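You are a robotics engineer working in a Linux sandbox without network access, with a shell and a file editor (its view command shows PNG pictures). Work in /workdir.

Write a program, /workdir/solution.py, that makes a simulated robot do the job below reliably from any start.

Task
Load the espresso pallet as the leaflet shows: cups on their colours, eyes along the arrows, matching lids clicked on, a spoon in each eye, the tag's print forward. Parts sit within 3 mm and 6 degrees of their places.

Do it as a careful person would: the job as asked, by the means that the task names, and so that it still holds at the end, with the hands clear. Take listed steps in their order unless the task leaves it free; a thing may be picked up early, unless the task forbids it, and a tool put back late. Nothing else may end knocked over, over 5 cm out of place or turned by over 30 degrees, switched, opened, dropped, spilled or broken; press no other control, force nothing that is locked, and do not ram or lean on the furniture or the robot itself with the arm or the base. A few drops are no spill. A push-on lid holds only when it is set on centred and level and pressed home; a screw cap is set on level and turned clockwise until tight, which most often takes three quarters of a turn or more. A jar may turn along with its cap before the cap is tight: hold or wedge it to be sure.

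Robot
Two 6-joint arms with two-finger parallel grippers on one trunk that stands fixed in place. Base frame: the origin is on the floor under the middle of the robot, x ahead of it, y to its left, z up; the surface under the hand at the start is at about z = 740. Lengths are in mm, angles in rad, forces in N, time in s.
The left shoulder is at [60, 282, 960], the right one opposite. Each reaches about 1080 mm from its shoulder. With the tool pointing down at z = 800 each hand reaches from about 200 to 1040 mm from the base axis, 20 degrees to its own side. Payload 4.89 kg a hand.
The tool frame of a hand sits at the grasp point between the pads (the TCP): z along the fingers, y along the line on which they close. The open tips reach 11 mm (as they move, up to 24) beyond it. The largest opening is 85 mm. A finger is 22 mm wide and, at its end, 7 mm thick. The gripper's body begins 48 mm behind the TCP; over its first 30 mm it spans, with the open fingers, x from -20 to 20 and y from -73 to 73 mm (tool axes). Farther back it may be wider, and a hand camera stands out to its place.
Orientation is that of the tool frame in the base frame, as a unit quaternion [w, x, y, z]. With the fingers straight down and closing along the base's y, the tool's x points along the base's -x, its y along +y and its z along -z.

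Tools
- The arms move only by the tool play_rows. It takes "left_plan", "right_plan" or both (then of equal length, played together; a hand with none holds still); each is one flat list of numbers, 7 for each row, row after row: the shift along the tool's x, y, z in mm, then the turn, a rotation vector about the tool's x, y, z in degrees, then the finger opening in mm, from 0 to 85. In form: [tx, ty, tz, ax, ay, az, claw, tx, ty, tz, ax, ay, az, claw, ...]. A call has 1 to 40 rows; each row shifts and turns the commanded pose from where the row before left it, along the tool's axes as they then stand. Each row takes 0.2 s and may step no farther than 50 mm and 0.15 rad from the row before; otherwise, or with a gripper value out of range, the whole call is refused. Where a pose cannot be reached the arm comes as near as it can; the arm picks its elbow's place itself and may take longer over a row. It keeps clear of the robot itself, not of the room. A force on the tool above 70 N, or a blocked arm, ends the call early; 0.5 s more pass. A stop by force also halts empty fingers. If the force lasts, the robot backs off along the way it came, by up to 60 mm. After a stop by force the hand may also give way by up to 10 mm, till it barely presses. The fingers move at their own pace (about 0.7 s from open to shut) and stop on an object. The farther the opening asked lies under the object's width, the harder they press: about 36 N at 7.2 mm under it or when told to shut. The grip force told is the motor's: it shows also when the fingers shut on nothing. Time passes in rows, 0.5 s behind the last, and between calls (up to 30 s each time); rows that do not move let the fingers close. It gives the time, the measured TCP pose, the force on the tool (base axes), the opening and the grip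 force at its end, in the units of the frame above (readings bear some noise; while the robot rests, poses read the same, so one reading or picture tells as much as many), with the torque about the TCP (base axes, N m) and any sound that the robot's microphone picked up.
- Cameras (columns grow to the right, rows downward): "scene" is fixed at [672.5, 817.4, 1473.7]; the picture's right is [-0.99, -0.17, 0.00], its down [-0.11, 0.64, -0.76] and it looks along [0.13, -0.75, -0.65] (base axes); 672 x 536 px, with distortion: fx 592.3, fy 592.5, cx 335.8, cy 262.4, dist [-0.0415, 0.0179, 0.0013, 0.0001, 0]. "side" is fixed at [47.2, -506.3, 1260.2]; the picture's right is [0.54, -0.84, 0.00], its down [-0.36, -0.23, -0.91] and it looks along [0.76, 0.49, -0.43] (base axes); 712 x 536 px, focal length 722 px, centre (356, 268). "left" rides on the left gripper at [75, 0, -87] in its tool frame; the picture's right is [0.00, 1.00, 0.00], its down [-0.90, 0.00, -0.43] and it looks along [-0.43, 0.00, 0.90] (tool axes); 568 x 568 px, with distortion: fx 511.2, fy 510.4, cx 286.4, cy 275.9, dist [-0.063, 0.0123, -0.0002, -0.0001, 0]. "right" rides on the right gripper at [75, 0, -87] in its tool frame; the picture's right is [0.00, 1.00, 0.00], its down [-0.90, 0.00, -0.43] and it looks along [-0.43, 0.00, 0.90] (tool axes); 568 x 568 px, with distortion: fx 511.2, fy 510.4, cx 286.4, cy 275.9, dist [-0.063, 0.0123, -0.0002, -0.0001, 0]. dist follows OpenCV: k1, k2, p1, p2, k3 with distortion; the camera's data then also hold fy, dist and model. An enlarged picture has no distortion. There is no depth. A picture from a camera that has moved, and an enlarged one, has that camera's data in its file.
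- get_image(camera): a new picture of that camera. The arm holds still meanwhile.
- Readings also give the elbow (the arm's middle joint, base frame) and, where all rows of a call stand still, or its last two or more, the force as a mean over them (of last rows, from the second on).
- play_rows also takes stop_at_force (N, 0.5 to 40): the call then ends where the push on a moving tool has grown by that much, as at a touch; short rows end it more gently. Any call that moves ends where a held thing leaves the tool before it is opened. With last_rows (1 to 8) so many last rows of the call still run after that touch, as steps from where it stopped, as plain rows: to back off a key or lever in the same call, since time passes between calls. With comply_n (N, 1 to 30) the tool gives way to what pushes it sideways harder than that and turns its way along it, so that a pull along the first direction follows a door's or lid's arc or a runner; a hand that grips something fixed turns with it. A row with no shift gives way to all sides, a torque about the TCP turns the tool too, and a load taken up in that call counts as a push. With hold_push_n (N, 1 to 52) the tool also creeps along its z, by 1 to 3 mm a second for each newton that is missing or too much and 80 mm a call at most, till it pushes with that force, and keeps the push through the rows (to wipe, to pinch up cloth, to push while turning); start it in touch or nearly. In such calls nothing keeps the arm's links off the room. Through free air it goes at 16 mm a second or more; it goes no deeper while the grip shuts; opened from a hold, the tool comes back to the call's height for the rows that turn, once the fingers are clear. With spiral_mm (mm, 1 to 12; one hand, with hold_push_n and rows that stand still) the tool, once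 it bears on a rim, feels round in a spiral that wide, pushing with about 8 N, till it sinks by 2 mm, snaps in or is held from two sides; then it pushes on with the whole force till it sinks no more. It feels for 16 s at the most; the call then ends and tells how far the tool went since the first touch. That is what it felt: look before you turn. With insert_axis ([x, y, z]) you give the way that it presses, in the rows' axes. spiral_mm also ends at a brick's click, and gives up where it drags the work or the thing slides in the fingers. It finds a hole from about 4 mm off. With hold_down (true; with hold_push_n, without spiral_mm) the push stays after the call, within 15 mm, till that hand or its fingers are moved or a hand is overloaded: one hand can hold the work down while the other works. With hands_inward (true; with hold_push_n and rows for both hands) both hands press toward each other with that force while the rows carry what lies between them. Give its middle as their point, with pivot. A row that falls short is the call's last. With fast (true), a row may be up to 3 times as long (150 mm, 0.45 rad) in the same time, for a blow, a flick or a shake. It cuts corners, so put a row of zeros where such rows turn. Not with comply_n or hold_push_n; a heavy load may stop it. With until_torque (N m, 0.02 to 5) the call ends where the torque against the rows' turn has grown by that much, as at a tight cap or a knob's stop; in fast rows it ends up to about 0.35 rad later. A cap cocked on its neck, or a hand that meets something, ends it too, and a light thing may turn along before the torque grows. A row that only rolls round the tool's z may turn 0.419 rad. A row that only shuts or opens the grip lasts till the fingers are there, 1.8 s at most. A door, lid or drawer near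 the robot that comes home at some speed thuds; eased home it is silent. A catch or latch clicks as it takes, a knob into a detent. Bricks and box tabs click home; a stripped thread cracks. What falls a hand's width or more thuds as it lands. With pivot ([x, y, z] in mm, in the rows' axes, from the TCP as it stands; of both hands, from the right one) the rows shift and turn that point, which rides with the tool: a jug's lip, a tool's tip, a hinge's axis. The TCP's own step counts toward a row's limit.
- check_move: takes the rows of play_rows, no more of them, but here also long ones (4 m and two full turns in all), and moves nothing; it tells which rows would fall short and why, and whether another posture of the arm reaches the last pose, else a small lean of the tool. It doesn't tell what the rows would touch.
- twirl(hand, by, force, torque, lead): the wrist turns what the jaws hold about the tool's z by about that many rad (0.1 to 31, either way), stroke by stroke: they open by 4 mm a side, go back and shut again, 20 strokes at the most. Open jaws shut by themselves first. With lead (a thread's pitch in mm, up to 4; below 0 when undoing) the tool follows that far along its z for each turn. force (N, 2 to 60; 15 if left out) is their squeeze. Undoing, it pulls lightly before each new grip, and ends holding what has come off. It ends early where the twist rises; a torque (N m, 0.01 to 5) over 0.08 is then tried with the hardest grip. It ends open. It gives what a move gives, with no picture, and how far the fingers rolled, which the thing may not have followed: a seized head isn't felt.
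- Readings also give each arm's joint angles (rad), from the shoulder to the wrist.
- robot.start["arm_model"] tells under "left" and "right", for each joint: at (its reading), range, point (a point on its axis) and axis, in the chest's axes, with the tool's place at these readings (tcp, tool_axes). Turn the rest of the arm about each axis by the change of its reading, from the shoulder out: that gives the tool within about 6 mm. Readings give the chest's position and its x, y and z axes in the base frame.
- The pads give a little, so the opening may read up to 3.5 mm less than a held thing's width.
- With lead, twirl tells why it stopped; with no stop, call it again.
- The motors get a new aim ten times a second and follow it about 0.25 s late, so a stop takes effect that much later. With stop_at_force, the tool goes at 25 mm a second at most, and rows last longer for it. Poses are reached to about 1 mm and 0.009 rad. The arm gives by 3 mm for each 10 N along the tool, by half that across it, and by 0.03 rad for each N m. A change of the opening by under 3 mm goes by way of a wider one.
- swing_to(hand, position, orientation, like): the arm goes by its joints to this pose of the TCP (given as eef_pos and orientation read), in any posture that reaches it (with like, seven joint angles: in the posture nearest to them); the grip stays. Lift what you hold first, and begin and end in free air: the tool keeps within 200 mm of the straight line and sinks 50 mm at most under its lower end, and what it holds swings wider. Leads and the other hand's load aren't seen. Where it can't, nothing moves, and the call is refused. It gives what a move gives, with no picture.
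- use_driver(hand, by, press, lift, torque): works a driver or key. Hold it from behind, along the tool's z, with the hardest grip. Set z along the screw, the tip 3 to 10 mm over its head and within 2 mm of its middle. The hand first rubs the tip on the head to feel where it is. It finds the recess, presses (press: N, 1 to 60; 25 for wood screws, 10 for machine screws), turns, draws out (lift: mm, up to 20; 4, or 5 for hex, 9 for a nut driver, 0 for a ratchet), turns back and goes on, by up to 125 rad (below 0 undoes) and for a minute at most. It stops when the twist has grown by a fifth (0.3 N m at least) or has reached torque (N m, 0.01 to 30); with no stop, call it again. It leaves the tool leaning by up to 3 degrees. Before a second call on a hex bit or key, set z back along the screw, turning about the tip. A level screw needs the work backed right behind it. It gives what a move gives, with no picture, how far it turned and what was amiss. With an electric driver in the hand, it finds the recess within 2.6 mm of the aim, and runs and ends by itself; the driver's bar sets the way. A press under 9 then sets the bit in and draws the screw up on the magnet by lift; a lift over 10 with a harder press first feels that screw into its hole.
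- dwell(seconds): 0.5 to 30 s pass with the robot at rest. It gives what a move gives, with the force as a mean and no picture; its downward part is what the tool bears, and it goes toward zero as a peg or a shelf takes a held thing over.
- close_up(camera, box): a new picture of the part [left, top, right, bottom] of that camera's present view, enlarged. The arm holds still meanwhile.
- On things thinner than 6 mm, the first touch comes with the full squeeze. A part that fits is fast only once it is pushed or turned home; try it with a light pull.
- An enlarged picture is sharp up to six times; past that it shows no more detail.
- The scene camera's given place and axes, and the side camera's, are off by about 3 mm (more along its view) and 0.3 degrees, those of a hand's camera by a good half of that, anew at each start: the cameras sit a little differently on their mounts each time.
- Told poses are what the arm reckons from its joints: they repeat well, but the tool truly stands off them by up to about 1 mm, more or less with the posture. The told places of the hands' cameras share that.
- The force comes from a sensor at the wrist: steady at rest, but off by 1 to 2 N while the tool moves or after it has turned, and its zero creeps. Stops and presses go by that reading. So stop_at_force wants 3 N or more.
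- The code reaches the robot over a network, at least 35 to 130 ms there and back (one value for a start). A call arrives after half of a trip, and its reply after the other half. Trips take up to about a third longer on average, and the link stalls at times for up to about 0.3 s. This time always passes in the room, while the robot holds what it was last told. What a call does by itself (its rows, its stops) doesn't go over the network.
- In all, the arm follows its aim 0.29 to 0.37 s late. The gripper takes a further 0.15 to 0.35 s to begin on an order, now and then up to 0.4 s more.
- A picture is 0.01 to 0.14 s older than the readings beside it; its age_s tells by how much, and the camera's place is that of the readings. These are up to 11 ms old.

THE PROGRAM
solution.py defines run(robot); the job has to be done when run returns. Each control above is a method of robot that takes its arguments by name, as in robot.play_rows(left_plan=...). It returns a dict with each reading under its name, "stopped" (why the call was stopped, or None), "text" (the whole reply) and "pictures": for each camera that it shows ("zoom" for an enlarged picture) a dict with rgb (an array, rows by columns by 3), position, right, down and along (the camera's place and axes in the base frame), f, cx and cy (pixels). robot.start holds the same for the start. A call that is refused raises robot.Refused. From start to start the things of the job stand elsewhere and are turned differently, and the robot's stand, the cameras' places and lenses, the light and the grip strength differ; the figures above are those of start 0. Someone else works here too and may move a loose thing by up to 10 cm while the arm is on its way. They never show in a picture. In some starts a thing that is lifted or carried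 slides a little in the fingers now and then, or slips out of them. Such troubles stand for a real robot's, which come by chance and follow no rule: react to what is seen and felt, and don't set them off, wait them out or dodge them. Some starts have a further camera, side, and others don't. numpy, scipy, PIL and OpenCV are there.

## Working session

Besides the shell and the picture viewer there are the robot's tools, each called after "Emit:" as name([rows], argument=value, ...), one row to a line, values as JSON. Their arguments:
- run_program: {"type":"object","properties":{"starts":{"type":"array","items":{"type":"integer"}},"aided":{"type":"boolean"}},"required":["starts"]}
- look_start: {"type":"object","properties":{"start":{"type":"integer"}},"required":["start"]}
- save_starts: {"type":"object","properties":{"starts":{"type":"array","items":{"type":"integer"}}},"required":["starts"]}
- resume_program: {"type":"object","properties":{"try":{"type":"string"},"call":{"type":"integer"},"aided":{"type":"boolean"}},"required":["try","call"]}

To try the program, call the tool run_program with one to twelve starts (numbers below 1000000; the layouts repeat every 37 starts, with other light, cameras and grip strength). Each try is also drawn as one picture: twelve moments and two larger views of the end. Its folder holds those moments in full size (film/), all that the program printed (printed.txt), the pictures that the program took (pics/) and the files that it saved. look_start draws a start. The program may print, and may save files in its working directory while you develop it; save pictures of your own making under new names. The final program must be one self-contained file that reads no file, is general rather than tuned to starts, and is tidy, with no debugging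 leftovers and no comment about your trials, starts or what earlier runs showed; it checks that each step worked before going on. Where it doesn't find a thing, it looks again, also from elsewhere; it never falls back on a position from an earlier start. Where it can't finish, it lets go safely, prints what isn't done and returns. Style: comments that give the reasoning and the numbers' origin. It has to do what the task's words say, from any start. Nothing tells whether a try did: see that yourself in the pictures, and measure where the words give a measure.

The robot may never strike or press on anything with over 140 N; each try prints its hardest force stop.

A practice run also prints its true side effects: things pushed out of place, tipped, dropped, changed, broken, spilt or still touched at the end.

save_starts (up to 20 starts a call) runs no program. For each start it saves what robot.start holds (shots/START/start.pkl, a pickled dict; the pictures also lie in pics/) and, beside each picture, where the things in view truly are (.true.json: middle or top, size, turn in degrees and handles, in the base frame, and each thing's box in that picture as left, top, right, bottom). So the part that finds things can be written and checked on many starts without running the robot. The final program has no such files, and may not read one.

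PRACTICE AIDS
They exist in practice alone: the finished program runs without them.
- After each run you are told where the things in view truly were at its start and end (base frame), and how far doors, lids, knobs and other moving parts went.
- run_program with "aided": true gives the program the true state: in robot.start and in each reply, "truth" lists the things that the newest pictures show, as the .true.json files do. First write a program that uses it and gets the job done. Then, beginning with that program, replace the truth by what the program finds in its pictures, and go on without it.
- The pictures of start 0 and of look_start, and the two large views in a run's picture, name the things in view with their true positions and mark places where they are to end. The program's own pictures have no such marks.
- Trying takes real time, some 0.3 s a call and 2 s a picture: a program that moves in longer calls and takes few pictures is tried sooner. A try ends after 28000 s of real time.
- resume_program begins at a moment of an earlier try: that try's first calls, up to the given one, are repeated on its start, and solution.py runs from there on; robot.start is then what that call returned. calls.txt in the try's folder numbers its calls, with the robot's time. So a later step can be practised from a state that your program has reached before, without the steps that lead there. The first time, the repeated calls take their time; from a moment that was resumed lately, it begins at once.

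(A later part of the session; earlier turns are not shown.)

```bash
cd /workdir && cat dev/p1_geometry.py dev/p2_vision.py
```

```text
"""Load the espresso pallet in the leaflet's order.

Back cups, their lids, front cups, their lids, four spoons, the tag.

Every part is found by fitting its outline to the hand cameras' pictures. A small planner then
picks the arm and the grip that suit both ends of the move; where none does (a toppled cup, a
part at the end of the reach) the part is set down on the way and taken again. After every move
the part is looked at, and whatever is not in its place is simply moved again.

Lengths are in mm and poses are 4 x 4 matrices. The sizes of parts, board and gripper were
measured by triangulation in enlarged pictures, those of the arms come from arm_model.
"""
import collections
import functools

import cv2
import numpy as np
from scipy.spatial.transform import Rotation

X, Y, Z = np.eye(3)
ALL_ROUND = range(0, 360, 15)


# ---------------------------------------------------------------- poses and solids

def turn(axis, degrees):
    """The pose that turns about an axis through the origin."""
    return pose(rotation=Rotation.from_rotvec(np.radians(degrees) * unit(axis)).as_matrix())


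def pose(position=(0, 0, 0), rotation=None):
    result = np.eye(4)
    result[:3, 3] = position
    if rotation is not None:
        result[:3, :3] = rotation
    return result


def shift(x, y, z):
    return pose((x, y, z))


def inv(frame):
    return np.linalg.inv(frame)


def apply(frame, points):
    return np.asarray(points, float) @ frame[:3, :3].T + frame[:3, 3]


def length(vectors):
    return np.linalg.norm(vectors, axis=-1)


def unit(vectors):
    vectors = np.asarray(vectors, float)
    return vectors / np.maximum(length(vectors), 1e-9)[..., None]


def angle(a, b):
    return np.degrees(np.arccos(np.clip(unit(a) @ unit(b), -1, 1)))


def rotation_vector(frame):
    return Rotation.from_matrix(frame[:3, :3]).as_rotvec()


def heading(frame):
    return np.degrees(np.arctan2(frame[1, 0], frame[0, 0]))


def tilt(frame):
    return angle(frame[:3, 2], Z)


def aligned(frame, direction, about=(0, 0, 0)):
    """The frame turned the shortest way, about its own point, till its z has this direction."""
    axis = np.cross(frame[:3, 2], direction)
    centre = pose(apply(frame, about))
    axis = axis if length(axis) > 1e-9 else frame[:3, 0]
    return centre @ turn(axis, angle(frame[:3, 2], direction)) @ inv(centre) @ frame


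def blend(a, b, share):
    step = Rotation.from_rotvec(share * rotation_vector(inv(a) @ b)).as_matrix()
    return pose(a[:3, 3] + share * (b[:3, 3] - a[:3, 3]), a[:3, :3] @ step)


def circle(radius, z, count=48):
    a = np.arange(count) * 2 * np.pi / count
    return np.stack([radius * np.cos(a), radius * np.sin(a), np.full(count, float(z))], 1)


def grid(xs, ys, zs):
    return np.stack(np.meshgrid(xs, ys, zs, indexing="ij"), -1).reshape(-1, 3).astype(float)


class Solid:
    """A box (x, y and z ranges) or, with radii, a cone about z; frame places it."""

    def __init__(self, x, y, z, radii=None, frame=None):
        self.low, self.high = np.array([x, y, z], float).T
        self.radii = radii
        self.frame = np.eye(4) if frame is None else frame
        self.back = inv(self.frame)
        self.centre = apply(self.frame, (self.low + self.high) / 2)
        self.reach = length(self.high - self.low) / 2

    def at(self, frame):
        return Solid(*zip(self.low, self.high), self.radii, frame @ self.frame)

    def radius(self, z):
        share = (z - self.low[2]) / (self.high[2] - self.low[2])
        return self.radii[0] + share * (self.radii[1] - self.radii[0])

    def distance(self, points):
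        """Signed distance of each point from the surface."""
        p = apply(self.back, points)
        out = np.maximum(self.low - p, p - self.high)
        if self.radii:
            wall = self.radius(np.clip(p[..., 2], self.low[2], self.high[2]))
            out = np.stack([np.hypot(p[..., 0], p[..., 1]) - wall, out[..., 2]], -1)
        return length(np.maximum(out, 0)) + np.minimum(out.max(-1), 0)

    def hides(self, points, eye, skin=0.35):
        """Which points lie behind it; the skin keeps a solid from hiding its own edges."""
        p = apply(self.back, points)
        way = apply(self.back, eye) - p
        way[np.abs(way) < 1e-9] = 1e-9
        a, b = (self.low + skin - p) / way, (self.high - skin - p) / way
        first = np.maximum(np.minimum(a, b).max(1), 0)
        last = np.minimum(np.maximum(a, b).min(1), 1)
        hit = first < last
        if self.radii:
            nearest = -(p[:, :2] * way[:, :2]).sum(1) / (way[:, :2] ** 2).sum(1)
            times = np.stack([first, last, np.minimum(np.maximum(nearest, first), last)])
            q = p + times[..., None] * way
            hit &= (np.hypot(q[..., 0], q[..., 1]) < self.radius(q[..., 2]) - skin).any(0)
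        return hit

    def corners(self):
        if self.radii:
            points = np.vstack([circle(self.radii[0], self.low[2], 24),
                                circle(self.radii[1], self.high[2], 24)])
        else:
            points = grid(*zip(self.low, self.high))
        return apply(self.frame, points)


def cone(z, radii, frame=None):
    r = max(radii)
    return Solid((-r, r), (-r, r), z, radii, frame)


def slab(half_x, half_y, z, frame=None):
    return Solid((-half_x, half_x), (-half_y, half_y), z, None, frame)


# ---------------------------------------------------------------- the parts and the bench

# Cup: origin in the middle of its foot, x toward the eye.
CUP_HEIGHT, CUP_FOOT, CUP_RIM, CUP_WALL = 62.0, 18.85, 26.8, 1.5
BAND = (42.0, 50.0)
EYE_SLOT, EYE_TOP = 38.2, 50.0
CUP_BODY = cone((0, CUP_HEIGHT), (CUP_FOOT, CUP_RIM))
EYE = Solid((32.3, 44), (-8.6, 8.6), (42, EYE_TOP))
EYE_NECK = Solid((24, 32.3), (-6.1, 6.1), (42, EYE_TOP))
# Lid: origin in the middle of its lower edge, which sits 54 mm up the cup once it is home.
LID_RADIUS, LID_SKIRT, LID_DOT, LID_SEAT = 29.9, 10.5, 13.8, 54.0
LID_BODY = cone((0, LID_SKIRT), (LID_RADIUS, LID_RADIUS))
LID_CROWN = cone((LID_SKIRT, 14), (26.4, 25.4))
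# Spoon: origin at the handle's end, the bowl bulging toward -y. It hangs by its bowl, 44 mm up.
SPOON_HANDLE, SPOON_BOWL = slab(3, 1, (0, 44)), slab(9.5, 2.6, (44, 70))
SPOON_HANG = 44.0
# The leaflet's view from above shows every bowl with its hollow toward its cup.
SPOON_SEAT = shift(EYE_SLOT, 0, EYE_TOP - SPOON_HANG) @ turn(Z, 90)
# Tag: origin in the middle of its lower edge, the print toward -x.
TAG = slab(1.5, 25, (0, 36))
SHAPES = {"cup": [CUP_BODY, EYE, EYE_NECK], "lid": [LID_BODY, LID_CROWN],
          "spoon": [SPOON_HANDLE, SPOON_BOWL], "tag": [TAG]}
MIDDLES = {"cup": (0, 0, 31), "lid": (0, 0, 7), "spoon": (0, 0, 35), "tag": (0, 0, 18)}

# Pallet: origin in the middle of the plate's top, x toward the back. Arrows point outward.
RINGS = {"blue": (56, 45), "orange": (56, -45), "red": (-34, 45), "yellow": (-34, -45)}
RING_RADII, RING_HEIGHT = (27.85, 26.55), 13.2
RING = cone((0, RING_HEIGHT), RING_RADII)
SLOT_PLACE = shift(-95, 0, 0)
SLOT = slab(6.5, 30, (0, 9.8), SLOT_PLACE)
PLATE = slab(105, 100, (-20, 0))
PALLET = [PLATE, SLOT] + [RING.at(shift(x, y, 0)) for x, y in RINGS.values()]
# The board with its holders and the table, in the pallet's frame: all are built together.
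BOARD_TOP, TABLE_TOP = -20.0, -28.0
BOARD = Solid((-155, 125), (-335, 335), (TABLE_TOP, BOARD_TOP))
TABLE = Solid((-220, 560), (-700, 700), (TABLE_TOP - 40, TABLE_TOP))
SPOON_PLACES = [shift(-100, y, BOARD_TOP + 4) for y in (-130, -180, -230, -280)]
SPOON_HOLDER = slab(8.6, 5.8, (-4, SPOON_HANG))
SPOON_HOLDERS = [SPOON_HOLDER.at(place) for place in SPOON_PLACES]
TAG_PLACE = shift(-115, 220, BOARD_TOP)
TAG_HOLDER = slab(6.5, 30, (0, 9.6), TAG_PLACE)
# The bench stands in a corner: wall and door frame to its right, shelves over its back.
ROOM = [Solid((-1500, 590), (-900, -665), (-800, 1500)), Solid((215, 590), (-700, 700), (605, 1500))]
PLATE_HEIGHT = 740 - TABLE_TOP
# Leaflet: origin in the middle of its lower edge; it leans back, 420 wide and 297 long.
LEAFLET_LEAN = shift(0, 0, 5) @ turn(Y, 27)
LEAFLET = Solid((0, 120), (-212, 212), (-5, 300), None, LEAFLET_LEAN)

# Hues in degrees; they move by about 4 degrees with the light.
HUES = {"red": 3, "orange": 22, "yellow": 46, "blue": 212, "green": 106}


def ring_place(colour):
    """Where this colour's cup belongs on the pallet, with its eye along the arrow."""
    x, y = RINGS[colour]
    return shift(x, y, 0) @ turn(Z, 90 * np.sign(y))


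# ---------------------------------------------------------------- the hand

DOWN = pose(rotation=np.diag([-1.0, 1.0, -1.0]))
# The hand camera in the tool frame: columns are the picture's right, its down and its view.
CAMERA = shift(75, 0, -88) @ turn(Y, -25.46) @ turn(Z, 90)


def tip_depth(opening):
    """How far the tips reach beyond the TCP: they ride on 57 mm links, 24 mm out when shut."""
    return np.sqrt(57.15 ** 2 - (opening / 2 - 5.4) ** 2) - 32.6


def finger_solids(opening):
    """Pad, finger and knuckle of both sides, in the tool frame."""
    tip, w = tip_depth(opening), opening / 2
    side = [Solid((-11, 11), (w, w + 7), (tip - 37.5, tip)),
            Solid((-9, 9), (w + 7, w + 14.5), (tip - 38, tip - 8.5)),
            Solid((-17, 17), (w, w + 33), (tip - 56, tip - 39))]
    return side + [solid.at(turn(Z, 180)) for solid in side]


# ---------------------------------------------------------------- pictures

def tint(rgb, colour):
    """How strongly pixels bear this colour: their saturation, faded out at other hues."""
    hsv = cv2.cvtColor(np.ascontiguousarray(rgb, np.float32), cv2.COLOR_RGB2HSV)
    off = np.abs((hsv[..., 0] - HUES[colour] + 180) % 360 - 180)
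    # Red, orange and yellow lie only 20 degrees apart; blue and green have room.
    width = 30 if colour in ("blue", "green") else 13
    gate = np.clip((width - off) / (0.4 * width), 0, 1)
    return hsv[..., 1] * gate * hsv[..., 2] / (hsv[..., 2] + 0.04)


class View:
    """A picture without distortion and its camera; mount corrects a hand camera's told place."""

    def __init__(self, picture, opening=None, mount=None):
        self.f, self.centre = picture["f"], np.array([picture["cx"], picture["cy"]])
        image = np.asarray(picture["rgb"], np.float32) / 255
        self.size = np.array(image.shape[1::-1])
        if "dist" in picture:
            lens = np.array([[self.f, 0, self.centre[0]],
                             [0, picture.get("fy", self.f), self.centre[1]], [0, 0, 1]])
            ideal = lens.copy()
            ideal[1, 1] = self.f
            maps = cv2.initUndistortRectifyMap(lens, np.array(picture["dist"], float), None,
                                               ideal, image.shape[1::-1], cv2.CV_32FC1)
            image = cv2.remap(image, *maps, cv2.INTER_CUBIC, borderMode=cv2.BORDER_REPLICATE)
        self.image = cv2.GaussianBlur(np.clip(image, 0, 1), (0, 0), 0.8)
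        axes = np.stack([picture[name] for name in ("right", "down", "along")], 1)
        self.told = pose(picture["position"], Rotation.from_matrix(axes).as_matrix())
        self.camera = self.told if mount is None else self.told @ mount
        self.eye = self.camera[:3, 3]
        self.tool = self.told @ inv(CAMERA)
        self.fingers = [] if opening is None else [
            solid.at(self.tool) for solid in finger_solids(opening)]
        self.tints = {}

    def local(self, points):
        return (np.asarray(points, float) - self.eye) @ self.camera[:3, :3]

    def project(self, points):
        p = self.local(points)
        return self.f * p[..., :2] / np.maximum(p[..., 2:], 1) + self.centre

    def on_level(self, pixels, z):
        """The points at this height that these pixels show."""
        xy = (np.asarray(pixels, float) - self.centre) / self.f
        ray = np.concatenate([xy, np.ones_like(xy[..., :1])], -1) @ self.camera[:3, :3].T
        return self.eye + ray * ((z - self.eye[2]) / np.minimum(ray[..., 2:], -1e-3))

    def scale(self, point):
        """Pixels to the millimetre at a point."""
        return self.f / max(self.local(point)[2], 1)

    def shows(self, points, others=(), border=3, skin=0.35):
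        points = np.atleast_2d(points)
        pixels = self.project(points)
        seen = ((pixels > border) & (pixels < self.size - border)).all(1)
        for solid in self.fingers:
            seen &= ~solid.hides(points, self.eye, -0.8)
        for solid in others:
            seen &= ~solid.hides(points, self.eye, skin)
        return seen

    def sample(self, pixels):
        pixels = np.ascontiguousarray(pixels, np.float32)
        return cv2.remap(self.image, pixels, None, cv2.INTER_LINEAR,
                         borderMode=cv2.BORDER_REPLICATE)

    def colours(self, points):
        return self.sample(self.project(points)[None])[0]

    def tint(self, colour):
        if colour not in self.tints:
            self.tints[colour] = tint(self.image, colour)
        return self.tints[colour]

    def cover(self, solids):
        """The mask of what these solids cover."""
        mask = np.zeros(self.image.shape[:2], np.uint8)
        for solid in solids:
            paint(mask, self.project(solid.corners()), 1)
        return mask


def paint(canvas, pixels, value):
    """Fill the hull of these pixels."""
    points = np.round(np.clip(pixels, -3000, 3000) * 16).astype(np.int32)
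    cv2.fillConvexPoly(canvas, cv2.convexHull(points), value, shift=4)


# ---------------------------------------------------------------- outlines

# An outline is a list of (points, tangents, outward directions, contrast) in a part's frame.
# The contrast says what lies on the inner side: a colour, "dark", "bright" or "any".

def line_edge(a, b, outward, contrast, spacing=2.5):
    a, b = np.array(a, float), np.array(b, float)
    count = max(2, int(length(b - a) / spacing))
    points = a + ((np.arange(count) + 0.7) / (count + 0.4))[:, None] * (b - a)
    return points, np.tile(unit(b - a), (count, 1)), np.tile(outward, (count, 1)), contrast


def trimmed(edge, keep):
    return *(values[keep] for values in edge[:3]), edge[3]


def polygon_edges(corners, contrast, spacing=2.5):
    corners = np.array(corners, float)
    return [line_edge(a, b, unit((a + b) / 2 - corners.mean(0)), contrast, spacing)
            for a, b in zip(corners, np.roll(corners, 1, 0))]


def rectangle_edges(half_x, half_y, centre):
    corners = np.multiply([(1, 1, 0), (1, -1, 0), (-1, -1, 0), (-1, 1, 0)], (half_x, half_y, 0))
    return polygon_edges(corners + centre, "any", 1.5)


def circle_edge(radius, z, radial, axial, contrast, keep=slice(None), count=48, centre=(0, 0, 0)):
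    out = circle(1, 0, count)
    return trimmed((circle(radius, z, count) + centre, np.cross(Z, out),
                    radial * out + axial * Z, contrast), keep)


def box_edges(box, eye, contrast, spacing=2.5, creases=True):
    """A box's edges against the background and, with creases, those between its faces."""
    eye, ends, edges = apply(box.back, eye), (box.low, box.high), []
    for along in range(3):
        i, j = (along + 1) % 3, (along + 2) % 3
        for si, sj in ((0, 0), (0, 1), (1, 0), (1, 1)):
            a, outward = box.low.copy(), np.zeros(3)
            a[i], a[j], outward[i], outward[j] = ends[si][i], ends[sj][j], 2 * si - 1, 2 * sj - 1
            facing = ((eye - a) * outward > 0).sum()
            if facing == 1 or (facing == 2 and creases):
                b = a.copy()
                b[along] = box.high[along]
                edges.append(line_edge(*apply(box.frame, [a, b]), box.frame[:3, :3] @ outward,
                                       contrast if facing == 1 else "any", spacing))
    return edges


def wall_facing(body, eye, count=48):
    """Where round a cone its wall faces the eye."""
    slope = (body.radii[1] - body.radii[0]) / (body.high[2] - body.low[2])
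    normals = circle(1, -slope, count)
    return ((eye - circle(body.radii[0], body.low[2], count)) * normals).sum(1) > 0


def cone_edges(body, eye, colour, spans):
    """A cone's contour: the arcs of both ends, and its two flanks over these heights."""
    wall = wall_facing(body, eye)
    low, high = body.low[2], body.high[2]
    edges = [circle_edge(body.radii[0], low, 1, -1, colour, wall != (eye[2] < low)),
             circle_edge(body.radii[1], high, 1, 1, colour, wall != (eye[2] > high))]
    share = body.radius(eye[2]) / max(np.hypot(eye[0], eye[1]), 1e-6)
    if abs(share) < 1:
        for side in (-1, 1):
            a = np.arctan2(eye[1], eye[0]) + side * np.arccos(share)
            out = np.array([np.cos(a), np.sin(a), 0])
            edges += [line_edge(*(out * body.radius(z) + z * Z for z in span), out, colour, 3.5)
                      for span in spans]
    return edges


def cup_outline(colour):
    def outline(eye):
        wall = wall_facing(CUP_BODY, eye)
        edges = cone_edges(CUP_BODY, eye, colour, [(1, BAND[0] - 2), (BAND[1] + 2, 61)])
        for z, way in zip(BAND, (1, -1)):
            # The band stands 0.9 mm proud, so that corner shows which is the farther from the eye.
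            proud = 0.9 if (eye[2] - z) * way > 0 else 0.1
            edges.append(circle_edge(CUP_BODY.radius(z) + proud, z, 0.13 * way, way, colour, wall))
        if eye[2] > CUP_HEIGHT + 10:
            edges.append(circle_edge(CUP_RIM - CUP_WALL, CUP_HEIGHT, -1, 0, colour))
        return edges
    return outline


def eye_outline(eye):
    edges = box_edges(EYE, eye, "any", 2) + box_edges(EYE_NECK, eye, "any", 2)
    # Drop the seam between neck and block, and the neck's root in the band.
    edges = [trimmed(edge, (np.abs(edge[0][:, 1]) > 6) | (edge[0][:, 0] > 33)) for edge in edges]
    if eye[2] > EYE_TOP + 10:
        edges += rectangle_edges(2.7, 4.6, (EYE_SLOT, 0, EYE_TOP))
    return edges


def lid_outline(colour):
    def outline(eye):
        edges = cone_edges(LID_BODY, eye, colour, [(1, LID_SKIRT - 1)])
        if eye[2] > LID_DOT:
            edges.append(circle_edge(2.2, LID_DOT, -1, 0, colour, count=16))
        return edges
    return outline


def lid_creases(eye):
    """The steps in a lid's top. Walls are darker than flats, since the light comes from above."""
    slope = (circle(1, 0) @ eye - 25) / max(eye[2], 1) * (eye[2] > LID_DOT)
    return [circle_edge(radius, z, 1, 0, contrast, side * slope > 0.15)
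            for side, radius, z, contrast in (
                (1, LID_RADIUS, LID_SKIRT, "bright"), (1, 26.1, 11.9, "dark"),
                (1, 25.35, 14.6, "bright"), (-1, 23.55, 14.55, "dark"), (-1, 22.85, 13.4, "bright"))]


def spoon_outline(eye):
    """The handle's edges, and the contour of the bowl: half an ellipsoid, cut off at its root."""
    rim = circle(1, 0, 32)[:, (0, 2, 1)] * (9.3, 0, 15)
    bowl = np.vstack([rim * size + (0, y, 55) for size, y in (
        (1, 2.5), (1, 1.4), (0.85, -0.3), (0.6, -1.6), (0.3, -2.3))])
    bowl[:, 2] = np.maximum(bowl[:, 2], 44.5)
    way = unit(bowl.mean(0) - eye)
    across = np.linalg.svd(way[None])[2][1:]
    flat = (bowl - eye) @ across.T / ((bowl - eye) @ way)[:, None]
    ring = bowl[cv2.convexHull(np.float32(1000 * flat), returnPoints=False)[:, 0]]
    middles = (ring + np.roll(ring, 1, 0)) / 2
    contour = middles, unit(ring - middles), unit(middles - bowl.mean(0)), "any"
    # Seen along the spoon, the bowl hides the handle's last third.
    shown = 30 if way[2] < -0.6 else 43
    return [trimmed(contour, middles[:, 2] > 44.6)] + [
        trimmed(edge, edge[0][:, 2] < shown)
        for edge in box_edges(SPOON_HANDLE, eye, "any", 1.5, creases=False)]


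def holder_outline(eye):
    return box_edges(SPOON_HOLDER, eye, "any", 1.5) + rectangle_edges(4.55, 2.8, (0, 0, SPOON_HANG))


def tag_outline(eye):
    """The black face that the eye sees. The narrow faces catch the light and count as outside."""
    corners = grid([1.5 * np.sign(eye[0])], [-25.15, 25.15], [0.7, 36])
    return polygon_edges(corners[[0, 1, 3, 2]], "dark", 2)


def pallet_outline(eye):
    edges = box_edges(SLOT, eye, "green", 2.5, creases=False)
    for colour, (x, y) in RINGS.items():
        side = np.sign(y)
        edges += polygon_edges([(x - 13, y + 31 * side, 0.3), (x + 13, y + 31 * side, 0.3),
                                (x, y + 52 * side, 0.3)], colour, 4)
        wall = wall_facing(RING, eye - (x, y, 0), 32)
        edges += [circle_edge(RING_RADII[0], 0, 1, -1, "green", wall, 32, (x, y, 0)),
                  circle_edge(RING_RADII[1], RING_HEIGHT, 1, 1, "green", ~wall, 32, (x, y, 0))]
    return edges


def leaflet_outline(eye):
    corners = [(0, -210, 0), (0, 210, 0), (0, 210, 297), (0, -210, 297)]
    return polygon_edges(apply(LEAFLET_LEAN, corners), "bright", 15)


def tips_outline(eye):
    """The corners of the open fingertips."""
    tip, w, edges = tip_depth(85), 85 / 2, []
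    for s in (-1, 1):
        edges += [line_edge((10, s * (w + 1.2), tip - 1.5), (10, s * (w + 6.5), tip - 1.5),
                            (1, 0, 1), "dark", 0.5),
                  line_edge((6, s * (w + 0.7), tip), (-6, s * (w + 0.7), tip),
                            (0, -s, 1), "dark", 1),
                  line_edge((11, s * (w + 7.3), tip - 4), (11, s * (w + 7.3), tip - 13),
                            (1, s, 0), "dark", 1)]
    return edges


def part_outline(part):
    return {"cup": cup_outline(part.colour), "lid": lid_outline(part.colour),
            "spoon": spoon_outline, "tag": tag_outline}[part.kind]


# ---------------------------------------------------------------- fitting outlines

def visible_edges(view, outline, frame, own, others):
    """The outline's points that the view shows, with tangents, outward ways and contrasts."""
    eye = apply(inv(frame), view.eye)
    edges = outline(eye)
    points, tangents, outward = (np.vstack([edge[k] for edge in edges]) for k in range(3))
    contrasts = np.concatenate([[edge[3]] * len(edge[0]) for edge in edges])
    seen = view.shows(apply(frame, points), others)
    for solid in own:
        seen &= ~solid.hides(points, eye)
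    return points[seen], tangents[seen], outward[seen], contrasts[seen]


def match_edges(view, frame, edges, reach):
    """Search across each edge point, reach pixels either way: normals, offsets and strengths."""
    points, tangents, outward, contrasts = edges
    pixels = view.project(apply(frame, points))
    along = unit(view.project(apply(frame, points + 0.2 * tangents)) - pixels)
    normals = along[:, ::-1] * (1, -1)
    out = view.project(apply(frame, points + 0.2 * outward)) - pixels
    normals *= np.where((normals * out).sum(1) < 0, -1, 1)[:, None]
    half = int(np.ceil(reach)) + 2
    line = pixels[:, None] + np.arange(-half, half + 1)[:, None] * normals[:, None]
    rgb = sum(view.sample(line + k * along[:, None]) for k in (-1.5, 0, 1.5)) / 3
    # Square roots even out light and shade.
    root = np.sqrt(rgb + 0.01)
    step = root[:, :-2] - root[:, 2:]
    strength = length(step)
    for contrast in set(contrasts) - {"any"}:
        k = contrasts == contrast
        if contrast in HUES:
            share = tint(rgb[k], contrast)
            drop = np.maximum(share[:, :-2] - share[:, 2:], 0)
            strength[k] = np.sqrt(strength[k] * drop) * 0.5
        else:
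            strength[k] = np.maximum(step[k].sum(-1) * (0.58 if contrast == "bright" else -0.58), 0)
    offsets = np.arange(2 - half, half - 1)
    left, middle, right = strength[:, :-2], strength[:, 1:-1], strength[:, 2:]
    peaks = np.minimum(middle, 0.15) * (middle >= left) * (middle >= right)
    best = np.argmax(peaks / (1 + 2 * (offsets / reach) ** 2), 1)
    rows = np.arange(len(best))
    # Grain alone gives steps of about 0.015.
    weights = np.clip((peaks[rows, best] - 0.018) / 0.025, 0, 1)
    # Roots and tints pull a blurred edge to its darker side, so the plain values place it.
    plain = length(rgb[:, :-2] - rgb[:, 2:])
    best = np.clip(best + np.argmax([plain[rows, best + k] for k in range(3)], 0) - 1,
                   0, len(offsets) - 1)
    a, b, c = (plain[rows, best + k] for k in range(3))
    fine = np.clip(0.5 * (a - c) / np.minimum(a - 2 * b + c, -1e-6), -0.6, 0.6)
    return normals, offsets[best] + fine, weights


def fit(view, outline, start, doubt, reach, middle=(0, 0, 0), own=(), others=(), axes=None,
        detail=None):
    """Move a pose till its outline lies on the picture's edges, first searching reach mm.

    doubt holds how far the pose may be off, in mm along and degrees about the axes (the base's,
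    if none are given); zero locks a motion. detail is a further outline whose edges lie too close
    together for any but the last rounds. Gives the pose, the share of the outline's points that
    were found, and how many were in view.
    """
    axes = np.eye(3) if axes is None else axes[:3, :3]
    doubt = np.maximum(np.array(doubt, float), 1e-3) * np.repeat([1, np.pi / 180], 3)
    frame, total = start, np.zeros(6)
    first = np.clip(reach * view.scale(apply(start, middle)), 2.5, 60)
    for round_, reach in enumerate([*np.geomspace(first, 2.5, 7), 2.5, 2.5]):
        edges = visible_edges(view, outline, frame, own, others)
        count = len(edges[0])
        if count < 4:
            return start, 0.0, 0
        if detail and round_ > 5:
            more = visible_edges(view, detail, frame, (), others)
            edges = [np.concatenate(pair) for pair in zip(edges, more)]
        normals, offsets, strengths = match_edges(view, frame, edges, reach)
        centre, points = apply(frame, middle), apply(frame, edges[0])
        p = view.local(points)
        pull = np.column_stack([normals, -(normals * p[:, :2]).sum(1) / p[:, 2]])
        pull = (view.f / p[:, 2:] * pull) @ view.camera[:3, :3].T
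        slopes = np.hstack([pull @ axes, np.cross(points - centre, pull) @ axes])
        step, spread = np.zeros(6), max(reach / 4, 0.8)
        for loose in (3, 1.5, 1, 1):
            weights = strengths / (1 + ((offsets - slopes @ step) / (loose * spread)) ** 2) ** 2
            weighted = slopes.T * weights / spread ** 2
            step = np.linalg.solve(weighted @ slopes + np.diag(doubt ** -2),
                                   weighted @ offsets - total / doubt ** 2)
        total += step
        spin = Rotation.from_rotvec(axes @ step[3:]).as_matrix()
        frame = pose(centre + axes @ step[:3], spin) @ pose(-centre) @ frame
    return frame, float(np.mean((strengths * (np.abs(offsets) < 1.8))[:count])), count


def support(view, outline, frame, own=(), others=(), reach=2.5):
    """Share and number of the outline's visible points that lie on edges just as it stands."""
    edges = visible_edges(view, outline, frame, own, others)
    if len(edges[0]) < 4:
        return 0.0, 0
    _, offsets, strengths = match_edges(view, frame, edges, reach)
    return float(np.mean(strengths * (np.abs(offsets) < 0.75 * reach))), len(offsets)
```

```bash
cd /workdir && cat dev/p3_bench.py dev/p4_finding.py
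```

```text
# ---------------------------------------------------------------- what is known of the bench

class Part:
    """A cup, lid, spoon or the tag. Its colour is that of the cup which it belongs to."""

    def __init__(self, kind, colour=None, frame=None):
        self.kind, self.colour, self.frame = kind, colour, frame
        self.last, self.eye_seen, self.clicked = None, False, False

    def __str__(self):
        return f"{self.colour} {self.kind}" if self.colour else self.kind

    def solids(self, frame=None):
        frame = self.frame if frame is None else frame
        return [] if frame is None else [solid.at(frame) for solid in SHAPES[self.kind]]

    def middle(self):
        return apply(self.frame, MIDDLES[self.kind])


@functools.lru_cache(None)
def skin(kind, spacing=7.0):
    return np.vstack([surface_points(solid, spacing) for solid in SHAPES[kind]])


class Bench:
    """The pallet, the leaflet and the parts. A part's frame is None while it is lost or held."""

    def __init__(self, pallet):
        self.pallet, self.leaflet = pallet, None
        self.floors = [solid.at(pallet) for solid in (TABLE, BOARD, PLATE)]
        self.fittings = [solid.at(pallet) for solid in PALLET[1:] + SPOON_HOLDERS + [TAG_HOLDER]]
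        self.room = [solid.at(pallet) for solid in ROOM]
        self.cups = {colour: Part("cup", colour) for colour in RINGS}
        self.lids = {colour: Part("lid", colour) for colour in RINGS}
        # The holders stand to the right, so the nearest two serve the cups on the left.
        self.spoons = [Part("spoon", colour, pallet @ place)
                       for colour, place in zip(("blue", "red", "orange", "yellow"), SPOON_PLACES)]
        self.tag = Part("tag", None, pallet @ TAG_PLACE)
        self.parts = [*self.cups.values(), *self.lids.values(), *self.spoons, self.tag]

    def loose_solids(self, *without):
        return [solid for part in self.parts if part not in without for solid in part.solids()]

    def stand(self):
        return [] if self.leaflet is None else [LEAFLET.at(self.leaflet)]

    def obstacles(self, *without):
        return self.fittings + self.room + self.stand() + self.loose_solids(*without)

    def level(self, points):
        """The height of the table, board or plate under each point; beside them, the table's."""
        p = apply(inv(self.pallet), points)[..., :2]
        top = np.full(p.shape[:-1], TABLE_TOP)
        for solid in (BOARD, PLATE):
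            top[((p > solid.low[:2]) & (p < solid.high[:2])).all(-1)] = solid.high[2]
        return top + self.pallet[2, 3]

    def gap_below(self, kind, frame):
        points = apply(frame, skin(kind))
        return (points[:, 2] - self.level(points)).min()

    def set_down(self, kind, frame, way=-Z):
        """The pose moved along a way till the part just touches what lies below."""
        for _ in range(2):
            frame = pose(way / -way[2] * self.gap_below(kind, frame)) @ frame
        return frame

    def goals(self, part):
        """The poses in which a part is where the leaflet shows it."""
        if part.kind == "cup":
            return [self.pallet @ ring_place(part.colour)]
        if part.kind == "tag":
            return [self.pallet @ SLOT_PLACE]
        cup = self.cups[part.colour].frame
        if part.kind == "spoon":
            return [cup @ SPOON_SEAT]
        return [cup @ shift(0, 0, LID_SEAT) @ turn(Z, yaw) for yaw in ALL_ROUND]

    def misfit(self, part):
        """How far a part is from its place, in mm and degrees; a round lid has no wrong turn."""
        if part.frame is None or (part.colour and self.cups[part.colour].frame is None):
            return np.inf, np.inf
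        off = inv(self.goals(part)[0]) @ part.frame
        middle = np.array(MIDDLES[part.kind])
        return (length(apply(off, middle) - middle),
                tilt(off) if part.kind == "lid" else np.degrees(length(rotation_vector(off))))

    def way_round(self, start, end):
        """Points that lead from one side of the pallet to the other in front of it."""
        a, b = apply(inv(self.pallet), [start, end])[:, 1]
        if a * b > 0 or min(abs(a), abs(b)) < 50:
            return []
        return apply(self.pallet, [(-150, 140 * np.sign(a), 0), (-150, 180 * np.sign(b), 0)])

    def free_spots(self, part):
        """Up to three level spots on each side of the pallet with room for a cup and the hand."""
        solids, spots = self.obstacles(part) + self.floors[2:], []
        for side in (1, -1):
            points = apply(self.pallet, grid(np.arange(-105, 76, 15),
                                             side * np.arange(160, 450, 15), [0]))
            points[:, 2] = self.level(points)
            even = (self.level(points[:, None] + circle(48, 0, 8)) == points[:, 2:]).all(1)
            room = np.min([solid.distance(points + 10 * Z) for solid in solids], 0) * even
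            # Beyond 75 mm more room is of no use, and nearer the middle both arms reach.
            worth = np.minimum(room, 75) - 0.04 * length((points - self.pallet[:3, 3] + 100 * X))
            worth[room < 52] = -np.inf
            for _ in range(3):
                if np.isfinite(worth.max()):
                    spots.append(points[worth.argmax()])
                    worth[length(points - spots[-1]) < 65] = -np.inf
        return spots

    def stops(self, part, frame):
        """The poses in which a part that now has this one may be set down to be gripped anew."""
        if part.kind in ("spoon", "tag"):
            places = [self.pallet @ place
                      for place in (SPOON_PLACES if part.kind == "spoon" else [TAG_PLACE])]
            taken = [other.frame[:3, 3] for other in self.spoons
                     if other is not part and other.frame is not None]
            return [place @ turn(Z, yaw) for place in places for yaw in (0, 180)
                    if all(length(place[:3, 3] - point) > 10 for point in taken)]
        attitudes = [np.eye(4)]
        if part.kind == "cup" and tilt(frame) > 40:
            attitudes.append(pose(rotation=frame[:3, :3]) @ pose(-Z * CUP_HEIGHT / 2))
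        return [self.set_down(part.kind, pose(spot) @ turn(Z, yaw) @ attitude)
                for spot in self.free_spots(part) for attitude in attitudes
                for yaw in range(0, 360, 30)]

# ---------------------------------------------------------------- finding things

def camera_mount(picture):
    """How a hand camera sits off its told place, from where it shows the open fingertips."""
    view = View(picture)
    # Rounded corners put the outline this far from the tips as a true camera sees them.
    bias = shift(-0.9, 0.1, 0.3)
    found, share, _ = fit(view, tips_outline, view.tool @ bias, [3, 3, 3, 0, 0, 0], 5)
    return inv(CAMERA) @ bias @ inv(found) @ view.told if share > 0.5 else np.eye(4)


def marked(view, colour):
    """1 where a pixel bears the colour, 0 where not. Warm light tints the table up to 0.2."""
    return np.clip((view.tint(colour) - 0.22) / 0.2, 0, 1)


def find_pallet(view):
    """Look for the four green rings and the slot in a plan of the table, then fit the outline."""
    step, xs, ys = 2, np.arange(450, 1200, 2), np.arange(-450, 450, 2)
    points = grid(xs, ys, [PLATE_HEIGHT + RING_HEIGHT / 2])
    pixels = view.project(points).reshape(len(xs), len(ys), 2).astype(np.float32)
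    plan = cv2.remap(marked(view, "green"), pixels, None, cv2.INTER_LINEAR)
    span = np.arange(-120, 121, step)
    best = 0.35, None
    for yaw in range(-30, 31, 3):
        p = apply(turn(Z, -yaw), grid(span, span, [5]))
        green = SLOT.distance(p) < 0
        for centre in RINGS.values():
            green |= np.abs(length(p[:, :2] - centre) - RING_RADII[1] + 2) < 4
        scores = cv2.matchTemplate(plan, green.reshape(len(span), -1).astype(np.float32),
                                   cv2.TM_CCOEFF_NORMED)
        i, j = np.unravel_index(scores.argmax(), scores.shape)
        if scores[i, j] > best[0]:
            best = scores[i, j], shift(xs[i] + 120, ys[j] + 120, PLATE_HEIGHT) @ turn(Z, yaw)
    if best[1] is None:
        return None
    found, share, count = fit(view, pallet_outline, best[1], [6, 6, 0, 0, 0, 3], 7, own=PALLET)
    return found if share > 0.5 and count > 100 else None


def find_leaflet(view, bench):
    """Try places for the stand behind the board and fit the white sheet's outline from there."""
    def brightness_step(frame):
        points, _, outward, _ = visible_edges(view, leaflet_outline, frame, (), ())
        inner, outer = (view.colours(apply(frame, points + d * outward)).min(1) for d in (-8, 8))
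        return np.minimum(np.log((inner + 0.02) / (outer + 0.02)), 0.4).sum()

    places = [bench.pallet @ shift(x, y, TABLE_TOP) @ turn(Z, yaw) for x in range(140, 330, 12)
              for y in range(-120, 121, 12) for yaw in range(-16, 17, 4)]
    fits = [fit(view, leaflet_outline, place, [15, 15, 0, 0, 0, 4], 16)
            for place in sorted(places, key=brightness_step)[-3:]]
    found, share, _ = max(fits, key=lambda result: result[1] * result[2])
    return found if share > 0.45 else None


def grown(mask, pixels):
    size = 2 * int(round(pixels)) + 1
    return cv2.dilate(mask, cv2.getStructuringElement(cv2.MORPH_ELLIPSE, (size, size)))


def silhouette(view, kind, frame, corner, size):
    """Where in a window a cup or lid shows its colour, and where there should be none of it."""
    def filled(*points):
        canvas = np.zeros(size, np.uint8)
        paint(canvas, view.project(apply(frame, np.vstack(points))) - corner, 1)
        return canvas

    body = either = filled(SHAPES[kind][0].corners())
    weights = body
    if kind == "cup":
        low, high = (circle(CUP_BODY.radius(z), z, 24) for z in BAND)
        foot, rim = circle(CUP_FOOT, 0, 24), circle(CUP_RIM, CUP_HEIGHT, 24)
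        eye = apply(inv(frame), view.eye) - CUP_HEIGHT * Z
        if eye[2] > 0:
            # The inside is grey. Seen from within 40 degrees of the axis the glossy wall pales
            # as well, and little but the thin rim keeps its colour.
            inside = filled(circle(CUP_RIM - CUP_WALL, CUP_HEIGHT, 24))
            either = (body & ~filled(low, rim) | filled(high, rim)) & ~inside
            weights = np.maximum(either * np.clip((angle(eye, Z) - 22) / 18, 0, 1),
                                 filled(rim) & ~inside)
        else:
            weights = either = body & ~filled(foot, high) | filled(foot, low)
    # Blur spreads colour by a pixel or two, and the pose is only a guess.
    scale = view.scale(frame[:3, 3])
    blank = grown(body, 2 + 7 * scale) & ~grown(either, 1.5 + 1.2 * scale)
    return weights.astype(np.float32), blank.astype(np.float32)


def best_overlap(view, part, frame, hidden, play):
    """How well the colour's pixels fill a pose's silhouette, and the pose moved to the best spot.

    The silhouette may move by play pixels. A full match scores 1; colour beside it counts against.
    """
    middle = apply(frame, MIDDLES[part.kind])
    half = int(min(50 * view.scale(middle), 250))
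    centre = np.round(view.project(middle))
    colour, blank = silhouette(view, part.kind, frame, centre - half, (2 * half + 1,) * 2)
    size = (2 * (half + play) + 1,) * 2
    window = np.float32([[1, 0, half + play - centre[0]], [0, 1, half + play - centre[1]]])
    seen = cv2.warpAffine(1 - hidden, window, size)
    found = cv2.warpAffine(marked(view, part.colour), window, size) * seen
    scores = ((cv2.matchTemplate(grown(found, view.scale(middle)), colour, cv2.TM_CCORR)
               - 2 * cv2.matchTemplate(found, blank, cv2.TM_CCORR))
              / (0.7 * cv2.matchTemplate(seen, colour, cv2.TM_CCORR) + 0.3 * colour.sum() + 1))
    row, column = np.unravel_index(scores.argmax(), scores.shape)
    moved = view.on_level(view.project(middle) + (column - play, row - play), middle[2])
    return scores[row, column], pose(moved - middle) @ frame


# A cup stands, lies on its wall (which slopes by 7 degrees) or leans on its eye.
ATTITUDES = {"cup": [[np.eye(4)]] + [[turn(Z, yaw) @ turn(Y, lean) @ turn(Z, roll)
                                      for yaw in ALL_ROUND] for lean, roll in ((83, 180), (57, 0))],
             "lid": [[np.eye(4)]]}


def refit(view, part, frame, doubt, reach, others=(), axes=None):
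    """Fit a part's outline: its pose, and the share of the outline that was found."""
    own = SHAPES[part.kind][:None if part.eye_seen else 1]
    # The lid's creases are about 1 mm apart and blur into one below 2 pixels to the millimetre.
    detail = lid_creases if part.kind == "lid" and view.scale(frame[:3, 3]) > 2 else None
    found, share, count = fit(view, part_outline(part), frame, doubt, reach, MIDDLES[part.kind],
                              own, others, axes, detail)
    if part.kind in ("cup", "lid"):
        # The outline is round, so any turn about the part's own axis is no more than drift.
        found = pose(found[:3, 3], aligned(frame, found[:3, 2])[:3, :3])
    return found, share * min(count / (25 if part.kind == "spoon" else 40), 1)


def settle(view, bench, part, frame, others):
    """Fit a cup or lid that rests on the bench, so that what lies below gives its height."""
    middle = MIDDLES[part.kind]
    frame, _ = refit(view, part, frame, [8, 8, 4, 8, 8, 8], 6, others)
    way = unit(apply(frame, middle) - view.eye)
    leaning = frame
    for _ in range(2):
        leaning, share = refit(view, part, bench.set_down(part.kind, leaning, way),
                               [4, 4, 0.5, 4, 4, 4], 2, others)
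    leaning = bench.set_down(part.kind, leaning, way)
    if tilt(leaning) > 20:
        return leaning, share
    level = bench.set_down(part.kind, aligned(frame, Z, middle), way)
    level, level_share = refit(view, part, level, [4, 4, 0, 0, 0, 0], 3, others)
    # A slight lean needs an edge to lean on; elsewhere only a clearly better fit speaks for it.
    foot = apply(leaning, circle(SHAPES[part.kind][0].radii[0] + 2, 0, 16))
    handicap = -0.03 if np.ptp(bench.level(foot)) > 0 else 0.12
    if tilt(leaning) > 4 and share > level_share + handicap:
        return leaning, share
    return level, level_share


def sureness(view, part, frame, share, others):
    """From 0 to 1: how well both the outline and the colour bear out a pose."""
    hidden = view.cover(view.fingers + [solid for solid in others if length(
        solid.centre - view.eye) < length(apply(frame, MIDDLES[part.kind]) - view.eye)])
    return share * max(best_overlap(view, part, frame, hidden.astype(np.float32), 1)[0], 0)


def explain(view, bench, part, point, play):
    """The pose near a point that best explains the colour there, and how sure it is."""
    others = bench.loose_solids(part)
    hidden = view.cover(view.fingers).astype(np.float32)
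    way, best = unit(point - view.eye), (0.0, None)
    for family in ATTITUDES[part.kind]:
        frames = [bench.set_down(part.kind, pose(point) @ attitude @ inv(pose(MIDDLES[part.kind])),
                                 way) for attitude in family]
        score, frame = max((best_overlap(view, part, frame, hidden, play) for frame in frames),
                           key=lambda match: match[0])
        if score > 0.35:
            frame = bench.set_down(part.kind, frame, way)
            frame, share = settle(view, bench, part, frame, others)
            best = max(best, (sureness(view, part, frame, share, others), frame),
                       key=lambda find: find[0])
    return best


def spot(view, bench, colour):
    """Search a picture for this colour's cup and lid: a list of (sureness, part, pose)."""
    seen = (marked(view, colour) * (1 - view.cover(view.fingers)) > 0.5).astype(np.uint8)
    level = bench.pallet[2, 3]
    # Growing the patches joins a cup's two halves across its 8 mm band.
    count, labels = cv2.connectedComponents(
        grown(seen, min(5 * view.scale(view.on_level(view.centre, level)), 25)))
    finds = []
    for label in range(1, count):
        pixels = np.argwhere((labels == label) & (seen > 0))[:, ::-1]
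        point = view.on_level(pixels.mean(0), level)
        scale = view.scale(point)
        extent = np.ptp(pixels, axis=0).max()
        # An arrow, 26 mm long, is too small for a part; and the leaflet only shows parts.
        if (extent < 32 * scale or bench.floors[0].distance(point) > 80
                or any(solid.hides(point[None], view.eye)[0] for solid in bench.stand())):
            continue
        play = int(max(extent / 2, 30 * scale))
        rivals = [(part, *explain(view, bench, part, point, play))
                  for part in (bench.cups[colour], bench.lids[colour])]
        part, sure, frame = max(rivals, key=lambda rival: rival[1])
        if sure > 0:
            finds.append((sure, part, frame))
    return finds


def turn_to_eye(view, frame, others, yaws=range(0, 360, 3)):
    """Turn a cup about its axis till its eye lies on the picture's edges; tell if it was seen.

    Missing edges count against a turn, so an eye that shows nowhere is taken to be hidden.
    """
    own, reach = SHAPES["cup"], max(1.6 * view.scale(frame[:3, 3]), 2.5)
    evidence = []
    for yaw in yaws:
        share, count = support(view, eye_outline, frame @ turn(Z, yaw), own, others, reach)
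        evidence.append((share - 0.42) * count)
    frame = frame @ turn(Z, yaws[int(np.argmax(evidence))])
    found, share, count = fit(view, eye_outline, frame, [0.2, 0.2, 0.4, 0, 0, 4], 1.5,
                              own=own, others=others, axes=frame)
    return frame @ turn(Z, heading(inv(frame) @ found)), share > 0.6 and count >= 12


def fit_lidded(view, cup, lid, others):
    """The pose of a cup in its ring with its lid on, and whether its eye was seen.

    The lid hides most of the cup, so the lid gives the place and the eye the turn.
    """
    frame, share = refit(view, lid, cup.frame @ shift(0, 0, LID_SEAT), [2, 2, 1, 0, 0, 0], 4, others)
    if share < 0.4:
        return cup.frame, False
    return turn_to_eye(view, frame @ shift(0, 0, -LID_SEAT), others + lid.solids(frame),
                       np.arange(-15, 15.1, 1.5))


def fit_pallet(view, bench, others):
    """The pallet as this view has it. Errors of arm and camera cancel in one view."""
    found, share, count = fit(view, pallet_outline, bench.pallet, [2, 2, 0, 0, 0, 0.15], 3,
                              own=PALLET, others=others)
    return found if share > 0.4 and count >= 25 else bench.pallet
```

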